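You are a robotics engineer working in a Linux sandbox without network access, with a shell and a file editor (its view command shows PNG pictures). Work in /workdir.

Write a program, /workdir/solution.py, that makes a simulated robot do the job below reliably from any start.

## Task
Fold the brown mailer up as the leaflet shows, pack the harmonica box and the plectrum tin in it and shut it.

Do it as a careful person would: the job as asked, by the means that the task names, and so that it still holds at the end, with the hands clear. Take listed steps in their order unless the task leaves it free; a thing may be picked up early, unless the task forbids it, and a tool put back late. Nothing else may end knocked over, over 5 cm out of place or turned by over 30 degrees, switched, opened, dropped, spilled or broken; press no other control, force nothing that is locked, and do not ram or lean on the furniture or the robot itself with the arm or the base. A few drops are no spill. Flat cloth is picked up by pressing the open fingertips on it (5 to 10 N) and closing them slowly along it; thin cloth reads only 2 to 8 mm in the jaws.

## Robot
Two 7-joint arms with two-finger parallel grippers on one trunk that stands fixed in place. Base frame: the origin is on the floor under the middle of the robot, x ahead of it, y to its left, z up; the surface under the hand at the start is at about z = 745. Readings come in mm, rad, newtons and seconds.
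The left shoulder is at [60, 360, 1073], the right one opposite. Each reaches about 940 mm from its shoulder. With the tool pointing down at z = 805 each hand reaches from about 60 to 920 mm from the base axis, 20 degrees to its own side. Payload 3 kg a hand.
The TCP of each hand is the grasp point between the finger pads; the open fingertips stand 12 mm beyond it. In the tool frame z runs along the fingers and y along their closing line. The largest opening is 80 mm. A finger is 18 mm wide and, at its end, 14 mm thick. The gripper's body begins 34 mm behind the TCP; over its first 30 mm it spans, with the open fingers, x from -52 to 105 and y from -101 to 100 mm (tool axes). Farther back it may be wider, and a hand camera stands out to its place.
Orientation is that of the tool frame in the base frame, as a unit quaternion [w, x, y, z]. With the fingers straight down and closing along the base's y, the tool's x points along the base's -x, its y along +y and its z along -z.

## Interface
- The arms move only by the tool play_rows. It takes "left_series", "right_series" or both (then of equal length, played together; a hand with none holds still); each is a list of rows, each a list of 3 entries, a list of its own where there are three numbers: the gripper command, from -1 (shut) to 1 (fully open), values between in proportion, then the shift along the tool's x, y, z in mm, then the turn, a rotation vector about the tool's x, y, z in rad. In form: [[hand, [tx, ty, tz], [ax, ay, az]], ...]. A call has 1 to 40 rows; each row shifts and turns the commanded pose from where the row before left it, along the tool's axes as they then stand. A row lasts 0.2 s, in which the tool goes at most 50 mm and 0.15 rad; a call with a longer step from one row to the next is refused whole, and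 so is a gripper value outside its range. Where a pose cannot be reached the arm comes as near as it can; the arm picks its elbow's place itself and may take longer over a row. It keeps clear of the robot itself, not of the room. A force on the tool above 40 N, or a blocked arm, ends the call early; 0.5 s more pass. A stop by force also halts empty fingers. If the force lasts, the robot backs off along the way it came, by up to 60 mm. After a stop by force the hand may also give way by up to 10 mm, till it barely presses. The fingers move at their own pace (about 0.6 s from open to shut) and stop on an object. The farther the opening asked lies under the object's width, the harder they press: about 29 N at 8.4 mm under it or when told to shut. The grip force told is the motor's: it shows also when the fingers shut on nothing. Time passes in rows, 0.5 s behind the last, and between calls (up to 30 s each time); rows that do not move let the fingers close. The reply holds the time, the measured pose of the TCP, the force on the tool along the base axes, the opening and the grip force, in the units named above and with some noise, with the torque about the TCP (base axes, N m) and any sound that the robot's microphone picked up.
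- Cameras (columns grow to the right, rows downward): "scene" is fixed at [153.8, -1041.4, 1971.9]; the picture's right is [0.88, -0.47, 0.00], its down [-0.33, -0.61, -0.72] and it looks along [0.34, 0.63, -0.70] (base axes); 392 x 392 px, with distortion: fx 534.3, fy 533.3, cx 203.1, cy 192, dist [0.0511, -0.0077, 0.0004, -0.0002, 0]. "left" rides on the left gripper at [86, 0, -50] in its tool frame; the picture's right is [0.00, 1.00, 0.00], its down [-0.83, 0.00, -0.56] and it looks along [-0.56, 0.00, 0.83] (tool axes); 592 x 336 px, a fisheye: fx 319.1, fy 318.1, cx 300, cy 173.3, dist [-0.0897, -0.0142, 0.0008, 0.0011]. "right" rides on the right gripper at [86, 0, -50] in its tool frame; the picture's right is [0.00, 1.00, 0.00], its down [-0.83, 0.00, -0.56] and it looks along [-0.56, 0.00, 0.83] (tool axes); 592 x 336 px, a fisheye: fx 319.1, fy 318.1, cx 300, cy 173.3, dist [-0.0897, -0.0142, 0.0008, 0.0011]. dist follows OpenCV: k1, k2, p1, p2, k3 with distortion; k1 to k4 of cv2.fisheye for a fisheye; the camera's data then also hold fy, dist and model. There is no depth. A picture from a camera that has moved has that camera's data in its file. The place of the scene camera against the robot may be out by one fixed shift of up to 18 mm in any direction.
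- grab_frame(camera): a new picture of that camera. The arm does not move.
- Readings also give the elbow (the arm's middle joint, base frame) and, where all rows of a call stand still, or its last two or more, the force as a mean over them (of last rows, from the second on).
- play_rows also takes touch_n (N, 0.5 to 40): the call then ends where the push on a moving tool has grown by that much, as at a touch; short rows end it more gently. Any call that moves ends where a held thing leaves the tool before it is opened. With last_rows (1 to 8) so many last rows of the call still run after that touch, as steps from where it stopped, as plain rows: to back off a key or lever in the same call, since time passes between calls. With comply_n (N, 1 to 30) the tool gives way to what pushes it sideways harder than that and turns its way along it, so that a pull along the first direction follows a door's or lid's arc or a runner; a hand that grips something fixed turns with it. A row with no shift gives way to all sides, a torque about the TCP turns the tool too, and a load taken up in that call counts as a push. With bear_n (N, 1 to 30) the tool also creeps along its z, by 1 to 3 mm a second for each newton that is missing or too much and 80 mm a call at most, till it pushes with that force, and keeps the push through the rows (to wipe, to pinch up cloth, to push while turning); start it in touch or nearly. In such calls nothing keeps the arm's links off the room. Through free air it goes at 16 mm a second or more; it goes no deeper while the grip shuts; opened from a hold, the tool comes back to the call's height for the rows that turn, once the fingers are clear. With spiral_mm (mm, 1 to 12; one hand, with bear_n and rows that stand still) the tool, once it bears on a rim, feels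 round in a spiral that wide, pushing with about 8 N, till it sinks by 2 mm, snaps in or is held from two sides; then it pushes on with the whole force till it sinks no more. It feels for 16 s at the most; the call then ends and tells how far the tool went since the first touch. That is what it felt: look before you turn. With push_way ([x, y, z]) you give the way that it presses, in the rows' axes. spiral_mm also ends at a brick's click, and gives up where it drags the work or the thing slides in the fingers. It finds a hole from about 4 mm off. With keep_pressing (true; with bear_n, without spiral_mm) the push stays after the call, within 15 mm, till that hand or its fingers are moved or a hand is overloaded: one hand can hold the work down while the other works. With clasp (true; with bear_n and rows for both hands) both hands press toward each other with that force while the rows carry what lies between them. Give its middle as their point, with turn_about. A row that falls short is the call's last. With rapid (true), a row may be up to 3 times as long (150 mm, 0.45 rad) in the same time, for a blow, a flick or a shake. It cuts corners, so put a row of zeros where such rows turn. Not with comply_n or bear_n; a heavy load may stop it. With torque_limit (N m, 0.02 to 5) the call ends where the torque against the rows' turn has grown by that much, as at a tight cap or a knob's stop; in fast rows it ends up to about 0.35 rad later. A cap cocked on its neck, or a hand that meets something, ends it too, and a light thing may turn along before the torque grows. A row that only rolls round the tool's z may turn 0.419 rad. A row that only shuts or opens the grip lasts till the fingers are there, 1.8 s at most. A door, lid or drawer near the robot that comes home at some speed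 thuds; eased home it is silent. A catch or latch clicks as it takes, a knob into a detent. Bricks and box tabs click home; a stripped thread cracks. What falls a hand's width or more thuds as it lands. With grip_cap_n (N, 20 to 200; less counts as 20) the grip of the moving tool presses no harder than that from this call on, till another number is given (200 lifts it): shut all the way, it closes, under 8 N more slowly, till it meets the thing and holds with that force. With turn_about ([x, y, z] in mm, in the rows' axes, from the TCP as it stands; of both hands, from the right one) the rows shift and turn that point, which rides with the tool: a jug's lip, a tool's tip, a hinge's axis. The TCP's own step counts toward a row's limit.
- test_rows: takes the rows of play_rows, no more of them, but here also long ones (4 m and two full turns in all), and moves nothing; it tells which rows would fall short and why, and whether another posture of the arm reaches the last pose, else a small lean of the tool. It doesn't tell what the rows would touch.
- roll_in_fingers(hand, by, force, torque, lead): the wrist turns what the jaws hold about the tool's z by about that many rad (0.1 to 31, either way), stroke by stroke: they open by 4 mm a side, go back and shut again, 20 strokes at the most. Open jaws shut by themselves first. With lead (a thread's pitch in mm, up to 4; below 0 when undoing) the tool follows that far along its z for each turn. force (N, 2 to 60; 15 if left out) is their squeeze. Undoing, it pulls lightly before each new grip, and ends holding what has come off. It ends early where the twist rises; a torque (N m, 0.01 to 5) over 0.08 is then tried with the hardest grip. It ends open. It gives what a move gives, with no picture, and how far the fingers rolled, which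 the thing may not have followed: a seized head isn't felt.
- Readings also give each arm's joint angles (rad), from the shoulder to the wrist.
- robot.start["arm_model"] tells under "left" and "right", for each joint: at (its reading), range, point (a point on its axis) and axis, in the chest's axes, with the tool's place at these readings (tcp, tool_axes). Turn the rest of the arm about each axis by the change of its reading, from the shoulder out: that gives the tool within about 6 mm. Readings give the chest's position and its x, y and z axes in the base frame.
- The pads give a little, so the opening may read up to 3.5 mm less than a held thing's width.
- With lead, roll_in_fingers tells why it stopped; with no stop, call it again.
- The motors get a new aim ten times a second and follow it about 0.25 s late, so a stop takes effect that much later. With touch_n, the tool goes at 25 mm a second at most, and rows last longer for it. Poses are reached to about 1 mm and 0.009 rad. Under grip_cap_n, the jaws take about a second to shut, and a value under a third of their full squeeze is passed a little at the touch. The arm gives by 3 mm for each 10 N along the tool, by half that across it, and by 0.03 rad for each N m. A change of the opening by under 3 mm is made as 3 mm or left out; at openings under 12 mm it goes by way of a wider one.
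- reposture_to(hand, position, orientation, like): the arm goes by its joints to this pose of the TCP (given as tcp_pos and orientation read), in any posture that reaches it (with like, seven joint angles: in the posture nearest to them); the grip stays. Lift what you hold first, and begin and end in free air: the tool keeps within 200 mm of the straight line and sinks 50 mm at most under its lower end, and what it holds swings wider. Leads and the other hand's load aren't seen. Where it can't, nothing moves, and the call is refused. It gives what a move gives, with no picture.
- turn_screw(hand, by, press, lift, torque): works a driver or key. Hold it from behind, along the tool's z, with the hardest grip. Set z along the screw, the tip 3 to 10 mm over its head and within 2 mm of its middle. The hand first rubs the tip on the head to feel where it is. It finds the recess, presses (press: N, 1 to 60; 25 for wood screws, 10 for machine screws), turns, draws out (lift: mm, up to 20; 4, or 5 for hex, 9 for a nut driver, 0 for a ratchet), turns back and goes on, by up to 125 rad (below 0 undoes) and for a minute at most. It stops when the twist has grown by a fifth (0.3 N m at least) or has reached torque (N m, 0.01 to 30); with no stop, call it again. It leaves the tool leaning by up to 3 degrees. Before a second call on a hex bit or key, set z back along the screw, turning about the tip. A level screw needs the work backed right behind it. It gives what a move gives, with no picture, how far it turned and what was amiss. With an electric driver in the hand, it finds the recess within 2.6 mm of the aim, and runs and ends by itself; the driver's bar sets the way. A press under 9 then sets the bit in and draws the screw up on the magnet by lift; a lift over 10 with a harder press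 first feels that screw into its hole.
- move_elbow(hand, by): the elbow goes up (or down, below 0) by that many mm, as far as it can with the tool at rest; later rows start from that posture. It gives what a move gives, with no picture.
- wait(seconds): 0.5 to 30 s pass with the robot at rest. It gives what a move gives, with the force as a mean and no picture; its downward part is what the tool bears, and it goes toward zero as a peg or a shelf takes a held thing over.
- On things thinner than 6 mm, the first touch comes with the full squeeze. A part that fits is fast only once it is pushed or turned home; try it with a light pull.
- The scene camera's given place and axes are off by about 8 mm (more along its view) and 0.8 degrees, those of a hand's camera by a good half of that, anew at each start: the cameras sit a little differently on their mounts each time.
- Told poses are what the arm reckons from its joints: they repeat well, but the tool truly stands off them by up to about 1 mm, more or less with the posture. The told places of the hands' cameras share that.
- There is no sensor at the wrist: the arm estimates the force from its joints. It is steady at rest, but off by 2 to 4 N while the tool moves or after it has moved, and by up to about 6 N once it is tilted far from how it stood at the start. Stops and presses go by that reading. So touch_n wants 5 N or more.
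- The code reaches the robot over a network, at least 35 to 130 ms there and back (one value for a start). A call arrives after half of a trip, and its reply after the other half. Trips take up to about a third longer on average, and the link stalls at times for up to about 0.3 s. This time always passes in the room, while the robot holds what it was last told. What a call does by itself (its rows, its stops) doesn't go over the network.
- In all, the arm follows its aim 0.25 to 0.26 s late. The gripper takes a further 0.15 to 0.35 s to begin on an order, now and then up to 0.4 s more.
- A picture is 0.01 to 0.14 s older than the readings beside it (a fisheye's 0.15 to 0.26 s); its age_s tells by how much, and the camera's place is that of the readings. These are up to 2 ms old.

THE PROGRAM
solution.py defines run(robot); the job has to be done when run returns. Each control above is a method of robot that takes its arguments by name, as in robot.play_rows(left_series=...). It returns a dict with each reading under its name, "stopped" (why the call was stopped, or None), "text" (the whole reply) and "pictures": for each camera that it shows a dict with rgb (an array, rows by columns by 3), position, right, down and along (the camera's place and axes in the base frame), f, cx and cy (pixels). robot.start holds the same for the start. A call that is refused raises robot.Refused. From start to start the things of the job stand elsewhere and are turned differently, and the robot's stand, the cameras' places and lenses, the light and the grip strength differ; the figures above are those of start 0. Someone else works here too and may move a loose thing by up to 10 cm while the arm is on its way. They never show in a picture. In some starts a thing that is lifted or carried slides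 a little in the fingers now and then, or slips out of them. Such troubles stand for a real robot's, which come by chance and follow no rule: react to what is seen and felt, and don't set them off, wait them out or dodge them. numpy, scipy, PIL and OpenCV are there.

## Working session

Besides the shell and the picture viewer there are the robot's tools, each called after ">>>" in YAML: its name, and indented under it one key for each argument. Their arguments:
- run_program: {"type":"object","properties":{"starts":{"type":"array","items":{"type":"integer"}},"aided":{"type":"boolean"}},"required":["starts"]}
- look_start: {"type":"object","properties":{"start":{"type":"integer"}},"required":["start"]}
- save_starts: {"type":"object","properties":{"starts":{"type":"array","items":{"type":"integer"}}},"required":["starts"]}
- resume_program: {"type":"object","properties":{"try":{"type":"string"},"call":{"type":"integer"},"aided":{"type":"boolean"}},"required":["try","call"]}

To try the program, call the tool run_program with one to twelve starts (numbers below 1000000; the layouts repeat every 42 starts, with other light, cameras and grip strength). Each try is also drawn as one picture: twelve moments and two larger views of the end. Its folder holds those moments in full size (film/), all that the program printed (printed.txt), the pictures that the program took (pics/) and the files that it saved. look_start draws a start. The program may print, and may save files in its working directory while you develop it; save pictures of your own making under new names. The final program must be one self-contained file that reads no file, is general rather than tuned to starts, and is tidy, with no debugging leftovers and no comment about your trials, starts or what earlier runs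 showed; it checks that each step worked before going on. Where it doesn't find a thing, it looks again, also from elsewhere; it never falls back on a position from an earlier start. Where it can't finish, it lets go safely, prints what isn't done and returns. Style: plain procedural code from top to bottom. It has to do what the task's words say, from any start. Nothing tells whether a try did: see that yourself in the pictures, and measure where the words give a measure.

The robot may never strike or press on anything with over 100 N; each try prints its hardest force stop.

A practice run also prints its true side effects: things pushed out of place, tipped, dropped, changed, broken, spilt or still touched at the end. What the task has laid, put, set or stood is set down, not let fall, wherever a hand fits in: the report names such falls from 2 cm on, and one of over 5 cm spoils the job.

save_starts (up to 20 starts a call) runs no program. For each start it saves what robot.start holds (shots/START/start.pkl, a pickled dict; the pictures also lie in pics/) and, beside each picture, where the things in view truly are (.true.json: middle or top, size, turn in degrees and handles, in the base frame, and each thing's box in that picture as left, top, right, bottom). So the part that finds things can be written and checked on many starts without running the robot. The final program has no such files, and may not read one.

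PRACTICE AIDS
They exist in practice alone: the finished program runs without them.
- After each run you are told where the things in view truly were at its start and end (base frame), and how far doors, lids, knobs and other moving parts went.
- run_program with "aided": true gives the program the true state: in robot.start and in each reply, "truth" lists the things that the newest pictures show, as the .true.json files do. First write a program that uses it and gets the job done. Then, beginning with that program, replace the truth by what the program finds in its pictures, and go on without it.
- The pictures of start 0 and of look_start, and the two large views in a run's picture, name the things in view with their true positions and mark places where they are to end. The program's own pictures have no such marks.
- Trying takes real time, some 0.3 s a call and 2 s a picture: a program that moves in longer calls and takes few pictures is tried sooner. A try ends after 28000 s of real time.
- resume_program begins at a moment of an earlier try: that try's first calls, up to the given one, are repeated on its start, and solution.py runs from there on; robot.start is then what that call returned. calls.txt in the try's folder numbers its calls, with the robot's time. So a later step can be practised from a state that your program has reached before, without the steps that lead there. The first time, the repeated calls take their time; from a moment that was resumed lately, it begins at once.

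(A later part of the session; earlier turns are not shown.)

```bash
cd /workdir; cat p/4_fold.py
```

```text
# ---------------------------------------------------------------- watching and holding the mailer

def near(panel):
    """The name of a panel on the worker's side."""
    return worker() + " " + panel


def angle_of(panel):
    return S.mailer.get(panel, 0)


def look(changed=None):
    """Look at the mailer with the worker, and with the holder if it is free, and take up its frame."""
    views = []
    for place, azimuth in (((190, -30, 250), -30), ((150, -90, 330), -65), ((230, 60, 320), 0)):
        if S.holding:
            move(at(place, aim(azimuth), jaw=80), rest=2)
            settle(worker())
            views.append(shoot(worker()))
        else:
            views += shoot_both(place, aim(azimuth))
        if track(views, changed or {}):
            set_frame(S.mailer["x"], S.mailer["y"], S.mailer["yaw"])
            return
    raise RuntimeError("the mailer does not look as it should")


def back_off():
    """After a move was cut short, take the worker, and a holder that has no hold, up and away."""
    for hand, outward in ((worker(), 1), (holder(), -1))[:1 if S.holding else 2]:
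        S.aimed[hand] = measured(hand)
        for point in (by(hand, jaw=max(S.jaw[hand], 30)), by(hand, (15 * outward, 0, 40), speed=40),
                      by(hand, (60 * outward, 0, 110), speed=100)):
            move_hand(hand, point, rest=2, may_stop=True)


def fold(step, panel, expected, least, also=()):
    """Do a step until a look shows that it has folded a panel by the least angle."""
    for _ in range(3):
        try:
            step()
        except RuntimeError as trouble:
            print("Trouble with the %s: %s" % (panel, trouble))
            back_off()
        S.mailer[panel] = expected
        look({panel: (0, expected + 25), **dict(also)})
        if angle_of(panel) >= least:
            return
    raise RuntimeError("the %s does not stay folded" % panel)


def hold_flap():
    """Press the holder's side of the blank on the table."""
    axes = aim(180, 15)
    stand_by(holder())
    move(hold=[at((-200, 0, 110), axes, jaw=70), at((-195, 0, 40), axes), at((-195, 0, 10), axes, speed=120)], rest=2)
    bear_down(15)
    S.holding = True


def lift_off_flap():
    move([by(worker(), (0, 0, 12), speed=40), by(worker(), (0, 0, 90), speed=120), at((280, 0, 150), DOWN)])


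# ---------------------------------------------------------------- front and back wall

def peg(angle, x=54, lift=0, speed=None):
    """Waypoint with a finger under the tuck flap's side, where it holds lid and back wall at an angle."""
    c, s = cos_sin(angle)
    below = np.interp(angle, [15, 90, 120, 170], [9, 10, 10, 2])
    axes = aim(-90, 0, np.interp(angle, [115, 165], [-62, -15]))
    return at((x, 56.5 + 203 * c + below * s, 1.5 + 203 * s - below * c + lift), axes, (0, -40, 12), 80, speed)


def start_back_wall():
    """Tip the blank over the table's edge to get a finger under the lid, and crease the back wall."""
    lay_out()
    x = 30 if S.mailer["y"] > 40 else -30
    move([at((220, 200, 160), DOWN), peg(14, 110, 30), peg(14, 100)],
         [at((x, -100, 70), DOWN, jaw=10), at((x, -108, 8), DOWN), at((x, -108, -9), DOWN, speed=30)], rest=1)
    move(peg(14, speed=60))
    axes = aim(-90, -5)
    move(hold=[at((x, -108, 8), DOWN, speed=40), at((x, -100, 35), DOWN),
               at((-15, -15, 35), axes, jaw=80), at((-15, -15, 10), axes, speed=120)], rest=2)
    bear_down(15)
    move([peg(angle, speed=120) for angle in (30, 45, 60, 75)]
         + [peg(50), peg(30), peg(18), peg(18, 100), peg(18, 150, 40)])
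    way, axes = S.place["x"] - S.mailer["x"], aim(-90, -3)
    move(hold=[by(holder(), (0, 0, 13), speed=50), at((0, 36, 9), axes, speed=120)], rest=1)
    move(hold=at((0, 38, 3.4), axes, speed=15))
    for _ in range(3):
        if move(hold=at((0, 50 + way, 3.4), axes, speed=60), may_stop=True):
            break
    move(hold=[at((0, 46 + way, 3.4), axes, speed=40), at((0, 40 + way, 20), axes, speed=60), at((-60, 10 + way, 110), DOWN)])
    x, y = placed(S.mailer, (0, way))
    S.mailer.update(x=x, y=y)
    set_frame(x, y, S.yaw)


def on_front(angle, x, jaw, reach=50, lift=0, lean=0, facing=None, speed=None):
    """Waypoint with the jaws astride the front wall at an angle, `reach` from its crease."""
    c, s = cos_sin(angle)
    axes = rx(90 - (facing or angle)) @ aim(0 if x > 0 else 180, lean)
    return at((x, -56.5 - reach * c, 1.5 + reach * s + lift), axes, TCP, jaw, speed)


def fold_front_wall():
    """Rock the blank onto its lid, which lifts the front wall into the jaws, and bend that past upright."""
    if S.holding:
        S.holding = False
        move(hold=[by(holder(), (0, 0, 12), speed=40), by(holder(), (0, 0, 90), speed=120)])
    stand_by(holder())
    stand_by(worker(), ELBOW_IN)
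    c, s = cos_sin(angle_of("back"))
    edge, axes = np.array([40, 56.5 - 163 * c, 1.5 + 163 * s]), rx(32) @ aim(0)
    move([at((220, -40, 190), aim(-30)), at((130, -100, 170), aim(0, 0, 20)), at(edge - 70 * axes[:, 2], axes, TCP, 60)],
         [at((-40, 100, 70), DOWN, jaw=80), at((-40, 98, 45 * s / c + 14), DOWN), at((-40, 102, 4.5), DOWN, speed=40)])
    move(at(edge, axes, TCP, speed=80))
    move(by(worker(), jaw=18), rest=3)
    move(hold=[at((-40, 102, 70), DOWN, speed=120), at((-220, 40, 140), DOWN)])
    move(by(worker(), jaw=0), rest=4)
    if not 1.5 < opening(worker()) < 6:
        raise RuntimeError("the front wall is not in the jaws")
    move([on_front(62, 40, 0, lift=6), on_front(75, 40, 0, lift=3), on_front(90, 40, 0, lift=3)], speed=80, rest=1)
    move([on_front(angle, 40, 0, lift=3) for angle in (105, 115, 125)], speed=100, rest=1)
    move([on_front(angle, 40, 0, lift=2) for angle in (105, 85, 64)], speed=150)
    hold_flap()
    free_card(40)
    move([on_front(64, 40, 40, 110, speed=100), at((200, -60, 170), aim(-30))])


def fold_back_wall():
    """Swing the lid far over, so that the back wall stays nearly upright."""
    start = angle_of("back") - 7
    stand_by(worker())
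    move([at((260, 100, 200), DOWN), peg(start, 120, 30), peg(start, 100), peg(start, speed=60)])
    move([peg(angle) for angle in (35, 50, 65, 80, 95, 110, 125, 140) if angle > start], speed=150, rest=2)
    move([peg(angle) for angle in (125, 110, 95, 80, 65, 60)] + [peg(60, 170)])


# ---------------------------------------------------------------- ears

HAND_CORNERS = np.array([(x, side * y, z) for side in (-1, 1) for x, y, z in (
    (9, 53, 12), (-9, 53, 12), (22, 100, -34), (-22, 100, -34), (29, 100, -48), (-29, 100, -48), (105, 22, -40))])

# An ear's angle, how far from its wall's crease the finger meets it, and the hand's azimuth, pitch and roll.
BACK_EAR_PATH = ((0, 24, 0, 30, -17), (15, 22, -15, 30, -20), (30, 20, -30, 28, -27), (45, 17, -45, 22, -30),
                 (60, 15, -60, 20, -31), (75, 15, -68, 16, -34), (90, 15, -76, 10, -38), (105, 15, -85, 4, -41),
                 (120, 15, -94, 0, -43), (135, 14, -105, 0, -43), (155, 14, -115, 0, -43), (176, 15, -122, 0, -43))
FRONT_EAR_PATH = ((0, 24, -135, 0, -32), (15, 22, -135, -4, -30), (30, 20, -130, -8, -30), (45, 17, -120, -14, -30),
                  (60, 15, -110, -12, -30), (75, 15, -105, -10, -30), (90, 15, -105, -10, -30),
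                  (105, 15, -105, -10, -30), (120, 15, -105, -10, -25), (135, 14, -105, -10, -20),
                  (150, 14, -105, -10, -18))


def touching(place, normal, axes, finger, gap):
    """Where the TCP is when the tip of one wide open finger lies against a panel, whose normal points away from it."""
    corners = np.array([(x, finger * y, 12) for x in (-8.8, 8.8) for y in (40, 40 + FINGER)]) @ axes.T
    ahead = corners @ normal
    contact = np.average(corners, 0, np.exp((ahead - ahead.max()) / 2))
    return place - contact + normal * (contact @ normal - ahead.max() - 1.5 - gap)


def on_ear(end, wall, entry, out=38, gap=0, speed=None):
    """Waypoint with a finger on the outer face of the back (end=1) or front (end=-1) wall's ear."""
    ear, height, *orientation = entry
    c, s = cos_sin(wall + 8 * cos_sin(ear)[0])
    up, inward = np.array([0, end * c, s]), np.array([0, -end * s, c])
    c, s = cos_sin(ear)
    along, normal, axes = [c, 0, 0] + s * inward, c * inward - [s, 0, 0], aim(*orientation)
    tcp = touching([85, end * 56.5, 1.5] + height * up + out * along, normal, axes, -1, gap)
    lowest = (HAND_CORNERS @ axes.T + tcp)[:, 2].min()
    return at(tcp + up * max(0, 10 - lowest) / up[2], axes, TCP, 80, speed)


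def sweep_ear(end, wall, path, approach):
    """Push an ear round until it nearly lies on its wall; it springs back to about a right angle."""
    stand_by(worker(), ELBOW_IN)
    move([approach, on_ear(end, wall, path[0], 105, 10), on_ear(end, wall, path[0], 70, 10),
          on_ear(end, wall, path[0], gap=10, speed=80)])
    move([on_ear(end, wall, entry) for entry in path], speed=90, rest=1)
    move([on_ear(end, wall, entry, gap=2) for entry in path[-2:3:-1]]
         + [on_ear(end, wall, path[4], gap=12), at((220, end * 20, 130), aim(-90, 0, -20))], speed=120)


def fold_back_ear():
    sweep_ear(1, 67, BACK_EAR_PATH, at((300, 80, 150), aim(-45, 15)))


def fold_front_ear():
    sweep_ear(-1, np.clip(angle_of("front"), 50, 68), FRONT_EAR_PATH, at((250, -45, 110), aim(-120, 0, -25)))


# ---------------------------------------------------------------- side walls

def front_hold(angle, jaw=0, reach=30, lift=0.5, **options):
    return on_front(angle, -63.5, jaw, reach, lift, lean=12, **options)


def close_on_front():
    move(hold=by(holder(), jaw=0), rest=4)
    if not 1.5 < opening(holder()) < 6:
        raise RuntimeError("the front wall is not in the holder's jaws")
    S.holding = True


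def hold_leaning_front():
    """Take the front wall so deep that the holder's body also comes down on the ears beside it."""
    stand_by(holder(), ELBOW_OUT)
    move(hold=[at((-160, -30, 170), aim(-135, 10)), front_hold(72, 70, 50, 70, facing=82),
               front_hold(72, 70, 50, -2, facing=82, speed=80), front_hold(82, 24, 50, speed=60),
               front_hold(82, 10, 38, speed=60)], rest=1)
    move(hold=front_hold(82, 10, speed=10), rest=1)
    close_on_front()


def hold_upright_front():
    stand_by(holder(), ELBOW_OUT)
    move(hold=[at((-160, -30, 170), aim(-135, 10)), front_hold(90, 36, 38, 70), front_hold(90, 36, 38, speed=80)], rest=1)
    close_on_front()


def let_go_of_front():
    free_card(30)
    move([by(worker(), (8, 0, 70), speed=120), at((160, -30, 170), aim(-45, 10)), at((260, 0, 170), DOWN)])


def straighten_walls():
    """Raise the back wall by the lid and turn the front wall upright; the holder's body then keeps the back ear down."""
    stand_by(worker())
    move([at((260, 100, 200), DOWN), peg(45, 150), peg(45)] + [peg(angle, speed=120) for angle in (60, 80, 92)], rest=1)
    move(hold=[front_hold(92, speed=30), front_hold(92, facing=94.5, speed=15)], rest=1)
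    move([peg(80), peg(60), peg(60, 170), at((260, 0, 180), DOWN)])


def under_wall(angle, reach=116, speed=None):
    """Waypoint with the shut fingers under the side wall's flap, which stands at an angle."""
    c, s = cos_sin(angle)
    below = 1.5 + 14 * max(0, cos_sin(60 - angle)[1])
    return at((88 + reach * c + below * s, -4, 1.5 + reach * s - below * c), aim(-90, 9, -30), (0, FINGER, 12), 0, speed)


def raise_side_wall():
    """Tilt the mailer by its front wall to get the worker under the flap, and push that upright."""
    stand_by(worker(), ELBOW_OUT)
    level = by(holder(), speed=40)
    pivot = S.origin + S.axes @ [-88 * S.side, 0, 0]
    tilt = S.axes @ ry(-15 * S.side) @ S.axes.T
    tilted = dict(level, tcp=pivot + tilt @ (level["tcp"] - pivot), axes=tilt @ level["axes"])
    move([under_wall(25, 190), under_wall(19, 145)], tilted, rest=1)
    move(under_wall(19, speed=60))
    move(hold=level, rest=1)
    move([under_wall(angle) for angle in (30, 45, 60, 75)] + [under_wall(90, 105)], speed=100, rest=1)


def over_wall(angle, reach, lean, jaw=46):
    """Waypoint with the leading finger on the inner wall, which is bent by an angle over the upright outer one."""
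    (c, s), (top_c, top_s) = cos_sin(angle), cos_sin(min(0.85 * angle, 90))
    axes, normal = aim(-90, np.interp(angle, [75, 130], [9, 2]), -lean), np.array([c, 0, s])
    edges = np.array([(0, jaw / 2, 12), (0, jaw / 2 + FINGER, 12)])
    clear = edges @ axes.T @ normal
    contact = np.average(edges, 0, np.exp((clear.min() - clear) / 1.5))
    place = [88 - 6.5 * top_s - reach * s, np.interp(angle, [75, 130], [-4, 3]), 65 + 6.5 * top_c + reach * c]
    return at(place + normal * (1.5 + contact @ axes.T @ normal - clear.min()), axes, contact, jaw)


def astride_wall(x, z, jaw, lean=0, speed=None):
    return at((x, 3, z), aim(-90, 1, lean), jaw=jaw, speed=speed)


def roll_inner_wall():
    """Bend the inner wall over and down into the box, until the jaws have both walls between them.

    Stroked from its root outward, it bends at the outer of the two creases first, which lays the wall's top flat.
    """
    move([over_wall(0, 33, 30, jaw) for jaw in (12, 24, 36, 46)], speed=60)
    move([over_wall(*entry) for entry in ((15, 28, 30), (30, 26, 28), (45, 26, 26), (60, 28, 24), (75, 30, 22),
                                          (90, 33, 20), (105, 37, 16), (120, 41, 10), (135, 46, 4, 42))], speed=60, rest=1)
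    for z, jaw in ((30, 34), (28, 26), (27, 18)):
        move(astride_wall(91 - jaw / 2, z, jaw), speed=30, rest=2)
    if opening(worker()) > 25:
        raise RuntimeError("the inner wall is jammed")


def latch_inner_wall():
    """Pinch the walls together and press on their top with the palm, until both tabs click into the floor."""
    S.clicks = 0
    for pinch in (4, 9.4, 4):
        move([astride_wall(84, 27, 28, 8), astride_wall(86, 26, 32, 15)], speed=60, may_stop=True)
        move(astride_wall(90, 25, 0, 15), speed=15, rest=4, may_stop=True)
        if opening(worker()) < 20:
            move(astride_wall(84.8, 24, pinch), speed=50, rest=2, may_stop=True)
            move(astride_wall(84.8, 15, pinch), speed=8, rest=2, may_stop=True)
        move(astride_wall(84.8, 22, 15), speed=20, rest=4, may_stop=True)
        move(astride_wall(84.8, 11, 15), speed=8, rest=2, may_stop=True)
        if S.clicks >= 2:
            break
    move(astride_wall(84.8, 24, 30), speed=30, rest=3, may_stop=True)
    move([astride_wall(84.8, 100, 30, speed=100), at((220, 0, 150), DOWN)])
    if S.clicks < 2:
        raise RuntimeError("the tabs of the %s do not click home" % near("inner wall"))


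def fold_side_wall():
    raise_side_wall()
    if S.side > 0:
        move(hold=front_hold(91, facing=91.3, speed=15), rest=1)        # leaning in, the front wall would be in the way
    roll_inner_wall()
    latch_inner_wall()
    S.mailer.update({near(panel): 90 for panel in ("outer", "top", "inner", "front ear", "back ear")}, front=90, back=88)
    look({near("outer"): (0, 100)})
    if angle_of(near("outer")) < 75:
        raise RuntimeError("the %s wall does not stay up" % worker())


# ---------------------------------------------------------------- the lid's flaps

def fold_wing():
    """Push a wing of the upright lid round and pinch it flat; it springs back to a right angle."""
    axes, lid, height = aim(0, 70), 55, 102

    def pushing(angle, out, gap=0):
        c, s = cos_sin(angle)
        x, y, _ = touching(np.array([77 + out * c, lid - out * s, 0]), np.array([-s, -c, 0]), axes, 1, gap)
        return at((x, y, height + 4), axes, TCP, 80)

    def pinching(y, jaw, x=55, speed=None):
        return at((x, y, height), axes, jaw=jaw, speed=speed)

    stand_by(worker())
    move([at((240, 60, 170), aim(-30, 35)), pushing(0, 100, 22), pushing(0, 36, 22)])
    move([pushing(*entry) for entry in ((0, 36), (20, 38), (40, 40), (60, 40), (80, 40), (100, 40), (115, 38), (130, 33))],
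         speed=90, rest=1)
    move([pinching(62, 60), pinching(57, 40), pinching(54, 20)], speed=20, rest=2)
    move(pinching(53.5, 0), rest=4)
    move(pinching(53.5, 60), rest=3)
    move([pinching(60, 80, 110, 80), pinching(40, 80, 200)])


def hold_top():
    """Press on the top of the holder's side wall, with the hand lying low beside the box."""
    axes, edge = aim(0, -70), (-8.8, 0, 12)
    stand_by(holder())
    move(hold=[at((-220, -10, 150), ry(-35) @ aim(-45)), at((-190, -10, 120), axes, edge, 60),
               at((-86.5, -10, 88), axes, edge), at((-86.5, -10, 73.5), axes, edge, speed=60)], rest=2)
    bear_down(18)
    S.holding = True


def lift_off_top():
    move([by(worker(), (0, 0, 12), speed=40), by(worker(), (25, 0, 35), speed=80),
          at((220, -10, 150), ry(35) @ aim(-135)), at((260, -10, 170), DOWN)])


def fold_tuck():
    """Pull the lid far back by its tuck flap, held upright, which creases the flap and leaves the box wide open."""
    def holding(lean, jaw=None, lift=0, speed=None):
        c, s = cos_sin(lean)
        return at((0, np.interp(lean, [-3, 30], [57, 61]) + 109.5 * s, 101 + 109.5 * c + lift), aim(0), TCP, jaw, speed)

    start = -3 if abs(angle_of("lid")) < 12 else -angle_of("lid")
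    move([at((200, 40, 290), aim(0, 20)), holding(start, 60, 60), holding(start, speed=100)], rest=1)
    move(by(worker(), jaw=0), rest=4)
    if not 1.5 < opening(worker()) < 6:
        raise RuntimeError("the tuck flap is not in the jaws")
    move([holding(lean) for lean in (10, 25, 40, 55, 70, 85, 100, 108) if lean > start], speed=110, rest=1)
    move([holding(lean) for lean in (95, 80, 65, 55)], speed=130, rest=1)
    free_card(40)
    move([holding(55, lift=60), at((170, 60, 250), aim(-15))])
    S.mailer["lid"] = -54
```

```bash
cd /workdir; cat p/1_base.py; cat p/5_pack.py
```

```text
"""Fold the brown mailer, pack the harmonica box and the plectrum tin in it, and shut it.

Lengths are in mm and angles in degrees. Moves are given in the mailer's frame: the origin lies on
the table under the middle of its floor, X points to its right wall, Y to its lid and Z up. Each
step is written for the right side, where the right hand is the worker and the left the holder;
S.side = -1 mirrors it. A step that fails raises RuntimeError.
"""
import re
from types import SimpleNamespace

import cv2
import numpy as np
from scipy.spatial.transform import Rotation

TABLE = 745.0
HANDS = ("left", "right")
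ROW_TIME = 0.2
STIFFNESS = 2.7                                     # N for each mm that a hand is aimed into a thing
ELBOW_UP = [0.1, 0.15, 0.1, 2.0, 0.0, 1.0, 0.2]     # the usual posture of an arm
ELBOW_OUT = [-0.8, 0.8, 1.0, 2.3, -0.8, 0.8, 0.7]   # one that keeps the two wrists apart
ELBOW_IN = [-1.4, -0.9, 1.5, 2.4, 1.0, 1.1, -0.5]   # one that lets the hand lean outward near the trunk
FINGERTIPS = (0, 0, 12)                             # points of the tool frame
TCP = (0, 0, 0)
FINGER = 13.2                                       # thickness of a fingertip

S = SimpleNamespace()                               # what is known of the robot and the things


# ---------------------------------------------------------------- geometry

def cos_sin(degrees):
    return np.cos(np.radians(degrees)), np.sin(np.radians(degrees))


def wrap(degrees, period=360):
    return (degrees + period / 2) % period - period / 2


def spin(axis, degrees):
    """Rotation matrix about a unit vector."""
    x, y, z = axis
    cross = np.array([[0, -z, y], [z, 0, -x], [-y, x, 0]], float)
    c, s = cos_sin(degrees)
    return np.eye(3) + s * cross + (1 - c) * cross @ cross


def rx(degrees):
    return spin((1, 0, 0), degrees)


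def ry(degrees):
    return spin((0, 1, 0), degrees)


def rz(degrees):
    return spin((0, 0, 1), degrees)


def aim(azimuth, pitch=0, roll=0):
    """Tool axes with the fingers down and the camera toward the azimuth.

    Pitch leans the hand's body toward the camera, roll along the closing line.
    """
    return rz(azimuth) @ np.diag([1.0, -1, -1]) @ ry(-pitch) @ rx(roll)


DOWN = aim(-90)             # fingers down, closing along X, camera toward the robot


def set_frame(x, y, yaw):
    S.origin, S.yaw, S.axes = np.array([x, y, TABLE]), yaw, rz(yaw)


def local(x, y):
    """A place on the table in the frame of the present step."""
    return (S.axes.T @ (np.array([x, y, TABLE]) - S.origin))[:2] * [S.side, 1]


# ---------------------------------------------------------------- moving the hands

def worker():
    return "right" if S.side > 0 else "left"


def holder():
    return "left" if S.side > 0 else "right"


def at(place, axes, point=FINGERTIPS, jaw=None, speed=None):
    """Waypoint that brings a point of the tool to a place; the jaws open to `jaw` on the way."""
    mirror = np.diag([S.side, 1, 1])
    tcp = S.origin + S.axes @ mirror @ (np.array(place, float) - axes @ point)
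    return dict(tcp=tcp, axes=S.axes @ mirror @ axes @ np.diag([1, S.side, 1]), jaw=jaw, speed=speed)


def by(hand, shift=(0, 0, 0), jaw=None, speed=None):
    """Waypoint at a shift from where the hand is aimed now."""
    now = S.aimed[hand]
    tcp = now["tcp"] + S.axes @ (np.array(shift, float) * [S.side, 1, 1])
    return dict(tcp=tcp, axes=now["axes"], jaw=jaw, speed=speed)


def mirrored(point):
    """The same waypoint for the other hand, on the mailer's other side."""
    mirror = S.axes @ np.diag([-1, 1, 1]) @ S.axes.T
    return dict(point, tcp=S.origin + mirror @ (point["tcp"] - S.origin),
                axes=mirror @ point["axes"] @ np.diag([1, -1, 1]))


def measured(hand):
    axes = Rotation.from_quat(np.roll(S.reading[hand + "_orientation"], -1)).as_matrix()
    return dict(tcp=np.array(S.reading[hand + "_tcp_pos"], float), axes=axes)


def opening(hand):
    return S.reading[hand + "_grip_width"]


def load(hand):
    """How hard the hand presses down."""
    return S.reading[hand + "_wrist_force"][2]


def note(reply):
    S.reading = reply
    S.clicks += str(reply.get("heard")).count("click")


def count_rows(hand, path, speed):
    """How many rows each leg of a path takes."""
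    counts, last = [], S.aimed[hand]
    for point in path:
        stride = (point["speed"] or speed) * ROW_TIME
        shift = np.linalg.norm(point["tcp"] - last["tcp"])
        turn = Rotation.from_matrix(last["axes"].T @ point["axes"]).magnitude()
        counts.append(max(1, int(np.ceil(max(shift / stride, turn / min(0.14, stride / 150)) - 1e-6))))
        last = point
    return counts


def poses_along(hand, path, counts):
    """The pose and the opening at the end of each row."""
    poses, last = [], S.aimed[hand]
    for point, count in zip(path, counts):
        if point["jaw"] is not None:
            S.jaw[hand] = float(point["jaw"])
        turn = Rotation.from_matrix(last["axes"].T @ point["axes"]).as_rotvec()
        for part in np.arange(1, count + 1) / count:
            poses.append(dict(tcp=last["tcp"] + part * (point["tcp"] - last["tcp"]), jaw=S.jaw[hand],
                              axes=last["axes"] @ Rotation.from_rotvec(turn * part).as_matrix()))
        last = point
    return poses


def rows_through(hand, poses):
    return [[pose["jaw"] / 40 - 1, (last["axes"].T @ (pose["tcp"] - last["tcp"])).tolist(),
             Rotation.from_matrix(last["axes"].T @ pose["axes"]).as_rotvec().tolist()]
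            for last, pose in zip([S.aimed[hand], *poses], poses)]


def play(poses, options):
    """Play the poses of one or both hands. Returns why they were cut short, or None."""
    while any(poses.values()):
        series = {hand + "_series": rows_through(hand, poses[hand][:40]) for hand in poses}
        note(S.robot.play_rows(**series, **options))
        if S.reading["stopped"]:
            S.aimed = {hand: measured(hand) for hand in HANDS}
            return S.reading["stopped"]
        # A call ends with the first row that falls short; one that nearly gets there is good enough.
        short = [int(re.search(r"\d+", text).group()) for key, text in S.reading.items() if "out of reach" in key]
        for hand in poses:
            S.aimed[hand], poses[hand] = poses[hand][:min([40, *short])][-1], poses[hand][min([40, *short]):]
            if short and np.linalg.norm(measured(hand)["tcp"] - S.aimed[hand]["tcp"]) > 15:
                return "the %s hand cannot reach a place" % hand
    return None


def move(work=None, hold=None, speed=200, rest=0, may_stop=False, **options):
    """Take the worker and the holder along their waypoints, then stand still for `rest` rows.

    Paths with equally many waypoints keep in step. Returns whether the end was reached.
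    """
    paths = {hand: [path] if isinstance(path, dict) else path
             for hand, path in ((worker(), work), (holder(), hold)) if path}
    counts = {hand: count_rows(hand, path, speed) for hand, path in paths.items()}
    if len(counts) == 2 and len(counts["left"]) == len(counts["right"]):
        counts = dict.fromkeys(HANDS, np.maximum(counts["left"], counts["right"]))
    poses = {hand: poses_along(hand, path, counts[hand]) for hand, path in paths.items()}
    total = max(map(len, poses.values())) + rest
    held_at = dict(S.aimed[holder()], jaw=None, speed=8)
    trouble = play({hand: row + row[-1:] * (total - len(row)) for hand, row in poses.items()}, options)
    if trouble and S.holding and not hold:
        move(hold=held_at, rest=1, may_stop=True)       # a stop also lets the holder's press off
    if trouble and not may_stop:
        raise RuntimeError("a move was cut short: %s" % trouble)
    return not trouble


def move_hand(hand, path, **options):
    return move(**{"work" if hand == worker() else "hold": path}, **options)


def settle(hand):
    """With the hand at rest in free air, drop any offset between its aim and its place."""
    now, aimed = measured(hand), S.aimed[hand]
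    if np.linalg.norm(now["tcp"] - aimed["tcp"]) > 1.5:
        aimed["tcp"] = now["tcp"]
    if Rotation.from_matrix(now["axes"].T @ aimed["axes"]).magnitude() > 0.02:
        aimed["axes"] = now["axes"]


def reposture(hand, point, posture):
    """Go to a waypoint in free air and arrive in about that posture."""
    orientation = np.roll(Rotation.from_matrix(point["axes"]).as_quat(), 1)
    try:
        note(S.robot.reposture_to(hand=hand, position=point["tcp"].tolist(),
                                  orientation=orientation.tolist(), like=posture))
        S.aimed[hand] = dict(tcp=point["tcp"], axes=point["axes"])
    except S.robot.Refused:
        move_hand(hand, point, rest=2)
    settle(hand)


def stand_by(hand, posture=ELBOW_UP):
    """Bring a free hand beside the mailer, in the posture that the next step needs."""
    reposture(hand, at((270 if hand == worker() else -270, 0, 180), DOWN), posture)


def free_card(jaw):
    """Let go of a panel. Thin card can cling to a finger; it comes off when the jaws shut and open again."""
    for width in (14, 0, jaw):
        move(by(worker(), jaw=width), rest=4, may_stop=True)


def bear_down(force):
    """Lower the holder from 7 mm above the card until it presses on it with the force, and stay."""
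    hand = holder()
    free = load(hand)
    move(hold=by(hand, (0, 0, -7 - 0.6 * force / STIFFNESS)), speed=10, rest=2)
    for _ in range(3):
        missing = force - (load(hand) - free)
        if abs(missing) < 2.5:
            return
        move(hold=by(hand, (0, 0, -np.clip(missing / STIFFNESS, -3, 3))), speed=8, rest=2)
    if abs(force - (load(hand) - free)) > 6:
        raise RuntimeError("the holding hand does not bear on the mailer")


def begin(robot):
    S.robot, S.reading, S.clicks, S.side = robot, robot.start, 0, 1
    S.aimed = {hand: measured(hand) for hand in HANDS}
    S.jaw = dict.fromkeys(HANDS, 80.0)
    S.green, S.mount = {}, dict.fromkeys(HANDS, np.zeros(6))
    S.items, S.carried, S.holding = {}, None, False
    set_frame(500, 0, -90)


# ---------------------------------------------------------------- packing and shutting

def work_on_side_of(name):
    """Make the hand on an item's side the worker."""
    if local(S.items[name]["x"], S.items[name]["y"])[0] < 0:
        S.side = -S.side
        hold_top()
        lift_off_top()


def look_inside(name):
    """Where an item lies in the box, as X, Y and its turn against the X axis, or None."""
    move(at((45, 0, 200), aim(0, -12), jaw=80), rest=2)
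    state = find_item(name, [shoot(worker())], 3)
    if not state:
        return None
    S.items[name] = state
    x, y = local(state["x"], state["y"])
    return (x, y, wrap((state["yaw"] - S.yaw) * S.side, 180)) if abs(x) < 80 and abs(y) < 55 else None


def put_in(name, grip_height, way_down):
    """Fetch an item and let it go low in the box, until a look shows it there."""
    for _ in range(4):
        work_on_side_of(name)
        spot = parking_spot(name, zones(S.mailer), S.side) if cramped(name) else None
        move(at((200, 60, 230), aim(-40)))
        if spot:
            park(name, spot)
        pick(name, grip_height)
        azimuth = wrap((S.items[name]["yaw"] - S.yaw) * S.side + 80, 180) - 80
        if carry([by(worker(), (0, 0, 40)), at((210, 20, 60), aim(azimuth / 2)), at((190, 0, 95), aim(0)),
                  at((0, 0, 95), aim(0))]) and carry(way_down(), 40):
            release(5)
            move([at((0, 0, 75), aim(0), speed=80), at((0, 0, 120), aim(0))])
        else:
            move(by(worker(), (0, 0, 60)))
        place = look_inside(name)
        if place:
            return place
    raise RuntimeError("the %s does not get into the box" % name)


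def pack_tin():
    """Set the tin in the middle, the only place where the hand fits, and push it to the back wall."""
    place = put_in(TIN, 8, lambda: [at((0, 1, 60), aim(0), speed=100), at((0, 1, 22), aim(0))])
    axes, finger = aim(0, 0, -7), (0, -40 - FINGER, 12)
    for _ in range(3):
        x, y, turn = place
        if y > 23 and abs(turn) < 12:
            return
        x = np.clip(x, -30, 30)
        move([at((x, -35, 75), axes, finger, 80), at((x, -35, 30), axes, finger, speed=100),
              at((x, -35, 17), axes, finger, speed=40)], rest=1)
        move(at((x, 3, 15), axes, finger), speed=40, rest=1)
        move([at((x, -8, 18), axes, finger, speed=60), at((x, -8, 100), axes, finger)])
        place = look_inside(TIN) or place
    raise RuntimeError("the tin leaves no room for the harmonica box")


def pack_harmonica():
    axes = aim(0, 0, -8)
    put_in(HARMONICA, 13, lambda: [at((0, -12, 60), axes, speed=100), at((0, -14, 42), axes), at((0, -16.5, 31.5), axes)])


def on_lid(lid, tuck, lean, gap=0, speed=None):
    """Waypoint with the front finger on the tuck flap and, once the lid tips forward, the other on the lid."""
    c, s = cos_sin(lid)
    crease, top = np.array([0, 56.5 - 109.5 * s, 65 + 109.5 * c]), np.array([0, c, s])
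    c, s = cos_sin(lid + tuck)
    along, outward, axes = np.array([0, -s, c]), np.array([0, c, s]), aim(0, 0, -lean)
    tilt = abs(axes[:, 1] @ outward) * FINGER / 2
    place = crease + 42 * along - axes[:, 1] * FINGER / 2 + outward * (1.5 + gap + tilt)
    jaw = np.interp(lid, [-25, 5], [20, 80]) if lid < 25 else min(80, (2.5 - top @ (place - crease)) / cos_sin(lid + lean)[0])
    return at(place, axes, (0, jaw / 2, 12), jaw, speed)


def shut_lid():
    """Swing the lid over with the tuck flap bent in, so that it slips behind the front wall, and press it home."""
    start, tuck = min(angle_of("lid"), 30) - 5, angle_of("tuck")
    stand_by(worker())
    behind = on_lid(start, tuck, -5, 12)
    above = dict(behind, tcp=behind["tcp"] + [0, 0, 50])
    move([at((150, 80, 240), aim(-20)), above, behind])
    move([on_lid(*entry) for entry in ((-55, 52, -5), (-40, 58, 3), (-25, 62, 10), (-10, 66, 15), (5, 70, 18),
                                       (18, 76, 15), (30, 84, 10), (40, 94, 0), (48, 105, -8), (54, 112, -12),
                                       (60, 113, -15), (66, 111, -15)) if entry[0] > start], speed=80, rest=1)
    jaw = S.jaw[worker()]
    reach = (120.5 - jaw * cos_sin(15)[0]) / cos_sin(70)[1]

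    def pressing(lid, further=0, speed=25):
        c, s = cos_sin(lid)
        place = (0, 56.5 - (reach + further) * s + 1.5 * c, 65 + (reach + further) * c + 1.5 * s)
        return at(place, aim(0, 0, 15), (0, -jaw / 2, 12), speed=speed)

    move([pressing(68, 3, 30), pressing(75, speed=40), pressing(83), pressing(90), pressing(92)], rest=2)
    move([pressing(88, speed=10), pressing(80, speed=20), by(worker(), (0, -5, 70)), at((200, -10, 200), aim(-30))])
    S.mailer["tuck"] = 88


# ---------------------------------------------------------------- the job

def fold_end_walls():
    lay_out()
    fold(start_back_wall, "back", 22, 10, {"tip": (0, 30)})
    S.mailer["tip"] = 0
    fold(fold_front_wall, "front", 61, 45, {"tip": (0, 30)})
    if not S.holding:
        hold_flap()
    S.mailer["tip"] = 0
    fold(fold_back_wall, "back", 72, 55)


def fold_ears():
    for side in (1, -1):
        if side != S.side:
            S.side = side
            hold_flap()
            lift_off_flap()
        fold(fold_back_ear, near("back ear"), 85, 35, {"back": (45, 90)})
        fold(fold_front_ear, near("front ear"), 85, 30, {"front": (35, 80)})


def fold_side_walls():
    S.side = 1
    hold_leaning_front()
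    lift_off_flap()
    straighten_walls()
    S.mailer.update(front=91, back=84)
    look({"back": (55, 95)})
    fold_side_wall()
    S.side = -1
    hold_upright_front()
    let_go_of_front()
    fold_side_wall()


def fold_lid_flaps():
    fold(fold_wing, near("wing"), 92, 70)
    S.side = 1
    hold_top()
    let_go_of_front()
    fold(fold_wing, near("wing"), 92, 70)
    fold(fold_tuck, "tuck", 53, 30, {"lid": (-80, 10)})


def shut():
    look()
    fold(shut_lid, "lid", 90, 84, {"tuck": (30, 95)})
    S.side = -S.side
    lift_off_top()
    S.holding = False


def let_go():
    """Set down what is carried and take both hands up and clear."""
    put_down()
    S.holding = False
    back_off()


STEPS = ((survey, "finding the things"), (fold_end_walls, "folding the front and back walls up"),
         (fold_ears, "folding the ears in"), (fold_side_walls, "folding the side walls"),
         (fold_lid_flaps, "folding the lid's flaps"), (pack_tin, "packing the plectrum tin"),
         (pack_harmonica, "packing the harmonica box"), (shut, "shutting the mailer"))


def run(robot):
    begin(robot)
    for done, (step, _) in enumerate(STEPS):
        try:
            step()
        except (RuntimeError, robot.Refused) as trouble:
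            print("Stopped: %s. Not done: %s." % (trouble, "; ".join(what for _, what in STEPS[done:])))
            let_go()
            return
    print("The mailer is folded, packed and shut.")
```

```bash
cd /workdir; ls runs/037_start198 runs/035* runs/033* -d; grep -n "def latch" -A45 runs/037_start198/solution.py | head -150; cat rc; cat mk
```

```text
runs/033_start198
runs/035_start198
runs/037_start198
235:def latch():
236-    def C(z, g, v=None): return W([84.8, RY, z], ori(-90, 1), g=g, v=v)
237-    def L(x, z, g, b=15): return W([x, RY, z], ori(-90, 1, b), g=g)
238-    clicks = 0
239-    for z in (15, 13, 12):
240-        move(right=[L(84, 27, 28, 8), L(86, 26, 32)], v=60, say='lean')
241-        r = move(right=L(90, 25, 0), v=15, hold=4, say='pinch', soft=True); clicks += str(r.get('heard')).count('click')
242-        if G.r[real('right') + '_grip_width'] > 20: continue
243-        r = move(right=C(24, 4), v=50, hold=1, say='upright', soft=True); clicks += str(r.get('heard')).count('click')
244-        r = move(right=C(z, 4), v=8, hold=2, say='palm', soft=True); clicks += str(r.get('heard')).count('click')
245-        if clicks >= 2: break
246-    move(right=[C(24, 30, 30), C(24.1, 30, .3), C(100, 30, 100), W([220, 0, 150], ori(-90))], say='off')
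247-    if clicks < 2: raise Stop('no click')
248-def free_f():
249-    move(here('left', g=30), hold=3, say='F free')
250-    move([here('left', (-8, 0, 70), v=120), W([-160, -30, 170], ori(-135, 10)), W([-280, 0, 150], ori(-90))])
251-def hold_f2():
252-    home('right', W([280, 0, 150], ori(-90))); home('left', W([-260, 0, 180], ori(-90)))
253-    move([W([-160, -30, 170], ori(-135, 10)), FG(85, 36, r=30, dz=70), FG(85, 36, r=30, v=80)], hold=1, say='at F')
254-    move(FG(85, r=30), hold=4, say='grip'); move(FG(92, r=30, v=30), hold=1, say='F92')
255-def run(robot): stages(robot, [(roll_up, -1), (roll_over, -1), (latch, -1), ])
#!/usr/bin/env python3
"""rc RUN_startS from to [ref call]: per-move record in the mailer frame of the reference call"""
import sys,pickle,glob,numpy as np
from scipy.spatial.transform import Rotation as Rot
np.set_printoptions(suppress=True,precision=1,linewidth=220)
d=glob.glob('/workdir/runs/*%s'%sys.argv[1])[-1]; rec=pickle.load(open(d+'/rec.pkl','rb')); a,b=map(int,sys.argv[2:4]); J='j' in sys.argv
SH={'front wall':'F','back wall':'B','lid':'L','tuck flap':'T'}
for s in ('left','right'):
    for n,c in (('front ear','fe'),('back ear','be'),('lid wing','w'),('outer wall','o'),('wall top','t'),('inner wall','i')): SH[s+' '+n]=s[0]+c
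m=[e for e in rec if e['call']<=a][-1]['T']['brown mailer']; Q=Rot.from_euler('z',m['yaw'],degrees=True).as_matrix(); O=np.array([*m['centre'][:2],745]); old={}
print('frame',O,m['yaw'])
for e in rec:
    ang={SH[k]:v['now'] for k,v in e['T'].items() if k in SH}
    if a<=e['call']<=b:
        r=e['r']; s='%d %.0fs'%(e['call'],r['time_s'])
        for h in ('left','right'):
            R=Rot.from_quat(np.roll(r[h+'_orientation'],-1)).as_matrix(); tip=Q.T@(np.array(r[h+'_tcp_pos'])+12*R[:,2]-O); F=Q.T@r[h+'_wrist_force']
            s+=' %s(%d,%d,%d)w%.0f'%(h[0],*np.round(tip),r[h+'_grip_width'])+(' F%d,%d,%d'%tuple(np.round(F)) if np.linalg.norm(F)>6 else '')
            if J: s+=str(np.array(r[h+'_joint angles']))
        m=e['T']['brown mailer']; c=Q.T@(np.array(m['centre'])-O)
        s+=' M%d,%d,%d y%d t%d '%(*np.round(c),m['yaw'],m['tilt'])+' '.join('%s=%.0f'%(k,v) for k,v in ang.items() if abs(v-old.get(k,0))>2)
        print(s)
    if e['call']>=a: old.update({k:v for k,v in ang.items() if abs(v-old.get(k,0))>2})
#!/usr/bin/env python3
"""mk [final] [truth] [last=N] [resume=RUN:STEP] [verbose=f,g] [extra=file]: build solution.py"""
import sys,glob,pickle,base64,zlib,ast
o=dict((a.split('=')+[1])[:2] for a in sys.argv[1:])
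src=''.join(open(f).read() for f in sorted(glob.glob('/workdir/p/[0-9]_*.py')))
if 'final' not in o:
    res=None
    if 'resume' in o:
        r,s=o['resume'].split(':'); d=glob.glob('/workdir/runs/*%s*'%r)[-1]; st=pickle.load(open(d+'/states.pkl','rb'))[int(s)]
        print('resume',d.split('/')[-1],'call',st['calls']); res=base64.b64encode(zlib.compress(pickle.dumps(st)))
    src+='\nUSE_TRUTH=%r; LAST=%d; VERBOSE=%r; RESUME=%r\n'%('truth' in o,int(o.get('last',99)),str(o.get('verbose','')).split(',') if 'verbose' in o else [],res)
    if 'extra' in o: src+=open(o['extra']).read()
    src+=open('/workdir/x/shim.py').read()
ast.parse(src); open('/workdir/solution.py','w').write(src)
```

```bash
cd /workdir; ./lg 050_start195 | tail -70; ls runs/050_start195 runs/037_start198; cat x/shim.py
```

```text
== /workdir/runs/050_start195
#### step 3 fold_side_walls from call 98
102 237s hold_leaning_front |l w2.8 |r F1,-2,16 e0,2,6 > F=82 B=52 lfe=79 lbe=88 rfe=77 rbe=90
107 254s straighten_walls |l F-2,1,6 w2.8 > F=92 B=91
      seen ok 0.04 -0.7,-1.3,-0.5 B 92/91
114 269s raise_side_wall |l F-2,1,7 e0,1,3 w2.8 > rfe=89 ro=81 rt=18 ri=6
116 272s   . |l F-1,1,6 w2.8 > B=84 ro=84 rt=14
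117 273s   . |l F0,0,6 w2.8 > ro=90 rt=22
118 274s   . |l w2.8 > rt=49 ri=12
119 275s   . |l w2.8 > rt=79
120 277s   . |l w2.8 > rt=88 ri=30
121 278s   . |l w2.8 |r w40.1 > ri=45
122 279s   . |l w2.8 > rt=92 ri=53
123 281s   . |l F-4,0,6 w2.8 > ri=63
124 282s   . |l w2.8 |r w19.9 > rt=89 ri=76
124 282s roll_inner_wall |l w2.8 |r w19.9
125 284s   . |l w2.8 > lbe=85 ri=72
126 286s   . |l w2.8 |r F-1,2,6 w12.8 > rt=67 ri=113
127 288s   . |l F-2,0,6 w2.8 |r F4,0,8 w8.9 > rt=60 ri=120
128 291s   . |l w2.8 |r F8,-1,28 e1,1,11 w8.9
129 292s   . |l F-3,0,8 w2.8 > rt=71 ri=104
130 295s   . |l w2.8 |r F6,-4,26 e-1,0,11
131 296s   . |l F-2,1,7 w2.8 > ri=96
132 298s   . |l F-2,0,6 w2.8 |r w12.5 > rt=64 ri=116
   !! call 133 ['stopped in row 6 (right hand): the held thing left the tool; the commanded pose is now the measured one']
134 302s   . |l w2.8
135 304s   . |l F-6,-1,5 w2.8 |r F8,-2,21 e1,1,9 > lbe=82
136 305s   . |l F-2,0,6 w2.8 > rt=70 ri=103
137 308s   . |l F-2,1,6 w2.8 |r F5,-5,26 e0,0,10 > rt=73 ri=99
138 309s   . |l F-1,0,7 w2.8 > rt=70 ri=95 M3,0,1 y0 t0
139 311s   . |l F-4,-2,7 w2.8 |r w12.8 > rt=65 ri=115
140 313s   . |l F-3,0,6 w2.8 |r F5,0,5 w8.9 > rt=60 ri=120
141 315s   . |l w2.8 |r F9,-2,26 e1,1,11 w8.9
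142 317s   . |l F-3,0,6 w2.8 > rt=65 ri=109
143 319s   . |l w2.8 |r F6,-4,29 e-1,0,11 > rt=71 ri=103
144 321s   . |l w2.8 > ri=95
145 323s   . |l w2.8 > B=64 ro=51 rt=46 ri=64
145 323s FAILED the tabs of the right inner wall do not click home |l w2.8
latch_inner_wall:1190 < fold_side_wall:1198 < fold_side_walls:1392 < run:1551


runs/037_start198:
calls.txt
film
film.png
log.txt
printed.txt
rec.pkl
solution.py

runs/050_start195:
calls.txt
film
film.png
log.txt
pics
printed.txt
rec.pkl
solution.py
states.pkl
views.pkl


# ================================================================ DEV SHIM
import pickle, re, base64, zlib, traceback, time
np.set_printoptions(suppress=True, precision=1, linewidth=200)
D = SimpleNamespace(T={}, calls=0, views=[], old={}, states={}, rec=[], depth=0, fresh=set())
def print(*a):
    with open('log.txt', 'a') as f: f.write(' '.join(str(x) for x in a) + '\n')
LONG = {'front': 'front wall', 'back': 'back wall', 'lid': 'lid', 'tuck': 'tuck flap'}
SHORT = {'front': 'F', 'back': 'B', 'lid': 'L', 'tuck': 'T'}
for _s in HANDS:
    for _a, _b, _c in (('front ear', 'front ear', 'fe'), ('back ear', 'back ear', 'be'), ('wing', 'lid wing', 'w'), ('outer', 'outer wall', 'o'), ('top', 'wall top', 't'), ('inner', 'inner wall', 'i')):
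        LONG[_s + ' ' + _a] = _s + ' ' + _b; SHORT[_s + ' ' + _a] = _s[0] + _c
def d_truth(r):
    for t in r.get('truth') or []: D.T[t['name'].replace('brown mailer ', '')] = t
    D.fresh = {t['name'].replace('brown mailer ', '') for t in r.get('truth') or []} or D.fresh
def d_state(name='brown mailer'):
    if name not in D.T: return None
    t = D.T[name]; s = dict(x=t['centre'][0], y=t['centre'][1], yaw=t['yaw'])
    if name == 'brown mailer':
        s.update({k: D.T[v]['now'] for k, v in LONG.items() if v in D.T}, tip=t['tilt'] if t['tilt'] > 8 else 0)
        if s['tip']: s['x'], s['y'] = placed(s, (0, -56.5 * (1 - cos_sin(s['tip'])[0])))
    return s
def d_diff(s, t, per=360):
    if s is None or t is None: return 'None'
    e = rz(t['yaw'])[:2, :2].T @ [s['x'] - t['x'], s['y'] - t['y']]
    return '%.1f,%.1f,%.1f' % (*e, wrap(s['yaw'] - t['yaw'], per))
def d_status(tag):
    s = '%d %.0fs %s%s' % (D.calls, S.reading['time_s'], '  ' * D.depth, tag)
    for h in HANDS:
        F = S.axes.T @ S.reading[h + '_wrist_force']; e = S.axes.T @ (measured(h)['tcp'] - S.aimed[h]['tcp']); w = opening(h); bits = ''
        if np.linalg.norm(F) > 6: bits += ' F%d,%d,%d' % tuple(np.round(F))
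        if np.linalg.norm(e) > 3: bits += ' e%d,%d,%d' % tuple(np.round(e))
        if abs(w - S.jaw[h]) > 1.5: bits += ' w%.1f' % w
        if bits: s += ' |' + h[0] + bits
    t = d_state()
    if t:
        ch = ['%s=%.0f' % (SHORT[k], t[k]) for k in SHORT if k in t and abs(t[k] - D.old.get(k, 0)) > 2.5]
        for k in SHORT:
            if k in t and abs(t[k] - D.old.get(k, 0)) > 2.5: D.old[k] = t[k]
        if ch: s += ' > ' + ' '.join(ch)
        m = D.T['brown mailer']; c = S.axes.T @ (np.array(m['centre']) - S.origin) - [0, 0, 1]; dy = wrap(m['yaw'] - S.yaw)
        if hasattr(S, 'place') and (np.abs(c).max() > 2.5 or abs(dy) > 1.5 or m['tilt'] > 2): s += ' M%d,%d,%d y%d t%d' % (*np.round(c), dy, m['tilt'])
    return s
class DRobot:
    def __init__(s, robot): s.r = robot; s.start = robot.start; s.Refused = robot.Refused; d_truth(robot.start)
    def __getattr__(s, name):
        def call(**k):
            D.calls += 1; r = getattr(s.r, name)(**k); d_truth(r)
            if name != 'grab_frame':
                extra = [re.sub(r'out of reach, approached as far as the arm can|the arm would|\(1 is at the shoulder.*?\)|\(the readings are.*', '', l)[:110] for l in r['text'].split('\n') if l and not l.startswith(('left_', 'right_', 'chest', 'time_s', 'left joints', 'right joints', 'stops so far'))]
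                if extra: print('   !! call', D.calls, extra)
            return r
        return call
def d_wrap(name, after=None, quiet=False):
    f = globals()[name]
    def g(*a, **k):
        D.depth += not quiet
        try: out = f(*a, **k)
        finally: D.depth -= not quiet
        if after: out = after(out, *a, **k)
        if not quiet: print(d_status(name + ('-' if S.side < 0 else '') + (' ' + a[0][:4] if a and isinstance(a[0], str) else '')))
        return out
    globals()[name] = g
def d_shot(view, hand):
    D.views.append(dict(call=D.calls, hand=hand, pic={k: v for k, v in view.items() if k not in ('chroma', 'masks')}, truth=dict(D.T), fresh=set(D.fresh), belief=dict(getattr(S, 'mailer', {})), items=dict(S.items), mount=dict(S.mount), green=dict(S.green), side=S.side))
    return view
def d_track(ok, views, changed):
    t = d_state(); D.views[-1]['changed'] = changed; D.views[-1]['n'] = len(views)
    if t:
        off = ['%s %.0f/%.0f' % (SHORT.get(k, k), S.mailer.get(k, 0), t[k]) for k in list(SHORT) + ['tip'] if k in t and (k in changed or abs(S.mailer.get(k, 0) - t[k]) > 7) and (k == 'tip' or LONG[k] in D.fresh)]
        print('      seen', 'ok' if ok else 'LOST', '%.2f' % D.missed, d_diff(S.mailer, t), '; '.join(off))
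        if USE_TRUTH:
            if not ok or max(abs(float(v)) for v in d_diff(S.mailer, t).split(',')) > 3.5: S.mailer.update(x=t['x'], y=t['y'], yaw=t['yaw'])
            S.mailer.update({k: v for k, v in t.items() if k in LONG and LONG[k] in D.fresh and abs(S.mailer.get(k, 0) - v) > 7}); return True
    else: print('      seen', ok, '%.2f' % D.missed, {SHORT.get(k, k): round(v) for k, v in S.mailer.items() if k in changed or k in ('x', 'y', 'yaw')})
    return ok
def d_item(s, name, views, z=0):
    if len(views) == 1 or s is None: print('      item', name[:4], d_diff(s, d_state(name), 180), 'true', D.T.get(name, {}).get('centre'), D.T.get(name, {}).get('tilt'))
    return s
def d_blank(s, views):
    print('      blank', s and np.round(list(s.values())), d_diff(s, d_state())); return s
def d_move(ok, *a, **k):
    if VERBOSE and any(f.name in VERBOSE for f in traceback.extract_stack()[-5:]): print(d_status('.'))
    D.rec.append(dict(call=D.calls, T=dict(D.T), r={k: v for k, v in S.reading.items() if k.startswith(('left', 'right', 'time'))}))
    return ok
def d_survey(out):
    print('      edge %.0f place' % S.edge, [int(v) for v in S.place.values()], d_diff(S.mailer, d_state())); return out
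def d_push(out, start, end, corners):
    print('      push to', np.round(list(end.values())), corners); return out
def d_fit(out, *a):
    D.missed = out[1]; return out
d_wrap('fit', d_fit, True); d_wrap('shoot', d_shot, True); d_wrap('track', d_track, True); d_wrap('find_item', d_item, True); d_wrap('find_blank', d_blank, True); d_wrap('move', d_move, True)
_move = move
def move(work=None, hold=None, speed=200, rest=0, **k):
    if isinstance(work, list) and not hold and traceback.extract_stack()[-2].name in VERBOSE and len(work) > 5:
        return all([_move(work[i:i + 2], None, speed, 0, **k) for i in range(0, len(work), 2)])
    return _move(work, hold, speed, rest, **k)
d_wrap('survey', d_survey); d_wrap('push_blank', d_push, True)
for _n in ('pick park carry start_back_wall fold_front_wall fold_back_wall fold_back_ear fold_front_ear hold_flap hold_leaning_front hold_upright_front straighten_walls '
           'raise_side_wall roll_inner_wall latch_inner_wall fold_wing hold_top fold_tuck shut_lid back_off seek free_card').split(): d_wrap(_n)
def run(robot):
    begin(DRobot(robot)); first = 0
    if RESUME:
        st = pickle.loads(zlib.decompress(base64.b64decode(RESUME))); first = st.pop('step'); D.calls = st.pop('calls'); D.T = {**st.pop('T'), **D.T}; vars(S).update(st)
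    try:
        for i, (step, what) in enumerate(STEPS):
            if i < first: continue
            D.states[i] = dict({k: v for k, v in vars(S).items() if k not in ('robot', 'reading')}, step=i, calls=D.calls, T=dict(D.T)); D.states[i] = pickle.loads(pickle.dumps(D.states[i]))
            if i >= LAST: break
            print('#### step', i, step.__name__, 'from call', D.calls); globals()[step.__name__]()
        else:
            print('DONE')
            if D.T: S.robot.grab_frame(camera='scene'); D.old = {}; print(d_status('end'), [np.round(S.axes.T @ (np.array(D.T[k]['centre']) - S.origin)) for k in SIZES if k in D.T])
    except (RuntimeError, robot.Refused) as trouble:
        print(d_status('FAILED %s' % trouble)); print(' < '.join('%s:%d' % (f.name, f.lineno) for f in traceback.extract_tb(trouble.__traceback__)[::-1] if f.name != 'g'))
    except Exception:
        print('CRASH', traceback.format_exc())
    finally:
        pickle.dump(D.views, open('views.pkl', 'wb')); pickle.dump(D.states, open('states.pkl', 'wb')); pickle.dump(D.rec, open('rec.pkl', 'wb'))
def d_adopt(call, frame=None, jaw=None):
    D.calls = call; S.aimed = {h: measured(h) for h in HANDS}; S.jaw = {h: opening(h) for h in HANDS}; S.jaw.update(jaw or {})
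    S.robot.grab_frame(camera='scene'); S.mailer = d_state(); set_frame(*(frame or (S.mailer['x'], S.mailer['y'], S.mailer['yaw'])))
    for k in SIZES: S.items[k] = d_state(k) or S.items[k]
def d_rel(tag, panel='front wall', h='right'):
    S.robot.grab_frame(camera=h); m = measured(h); t = D.T[panel]
    print(d_status(tag), 'w%.1f' % opening(h), m['axes'].T @ (np.array(t['centre']) - m['tcp']), t['now'])
```

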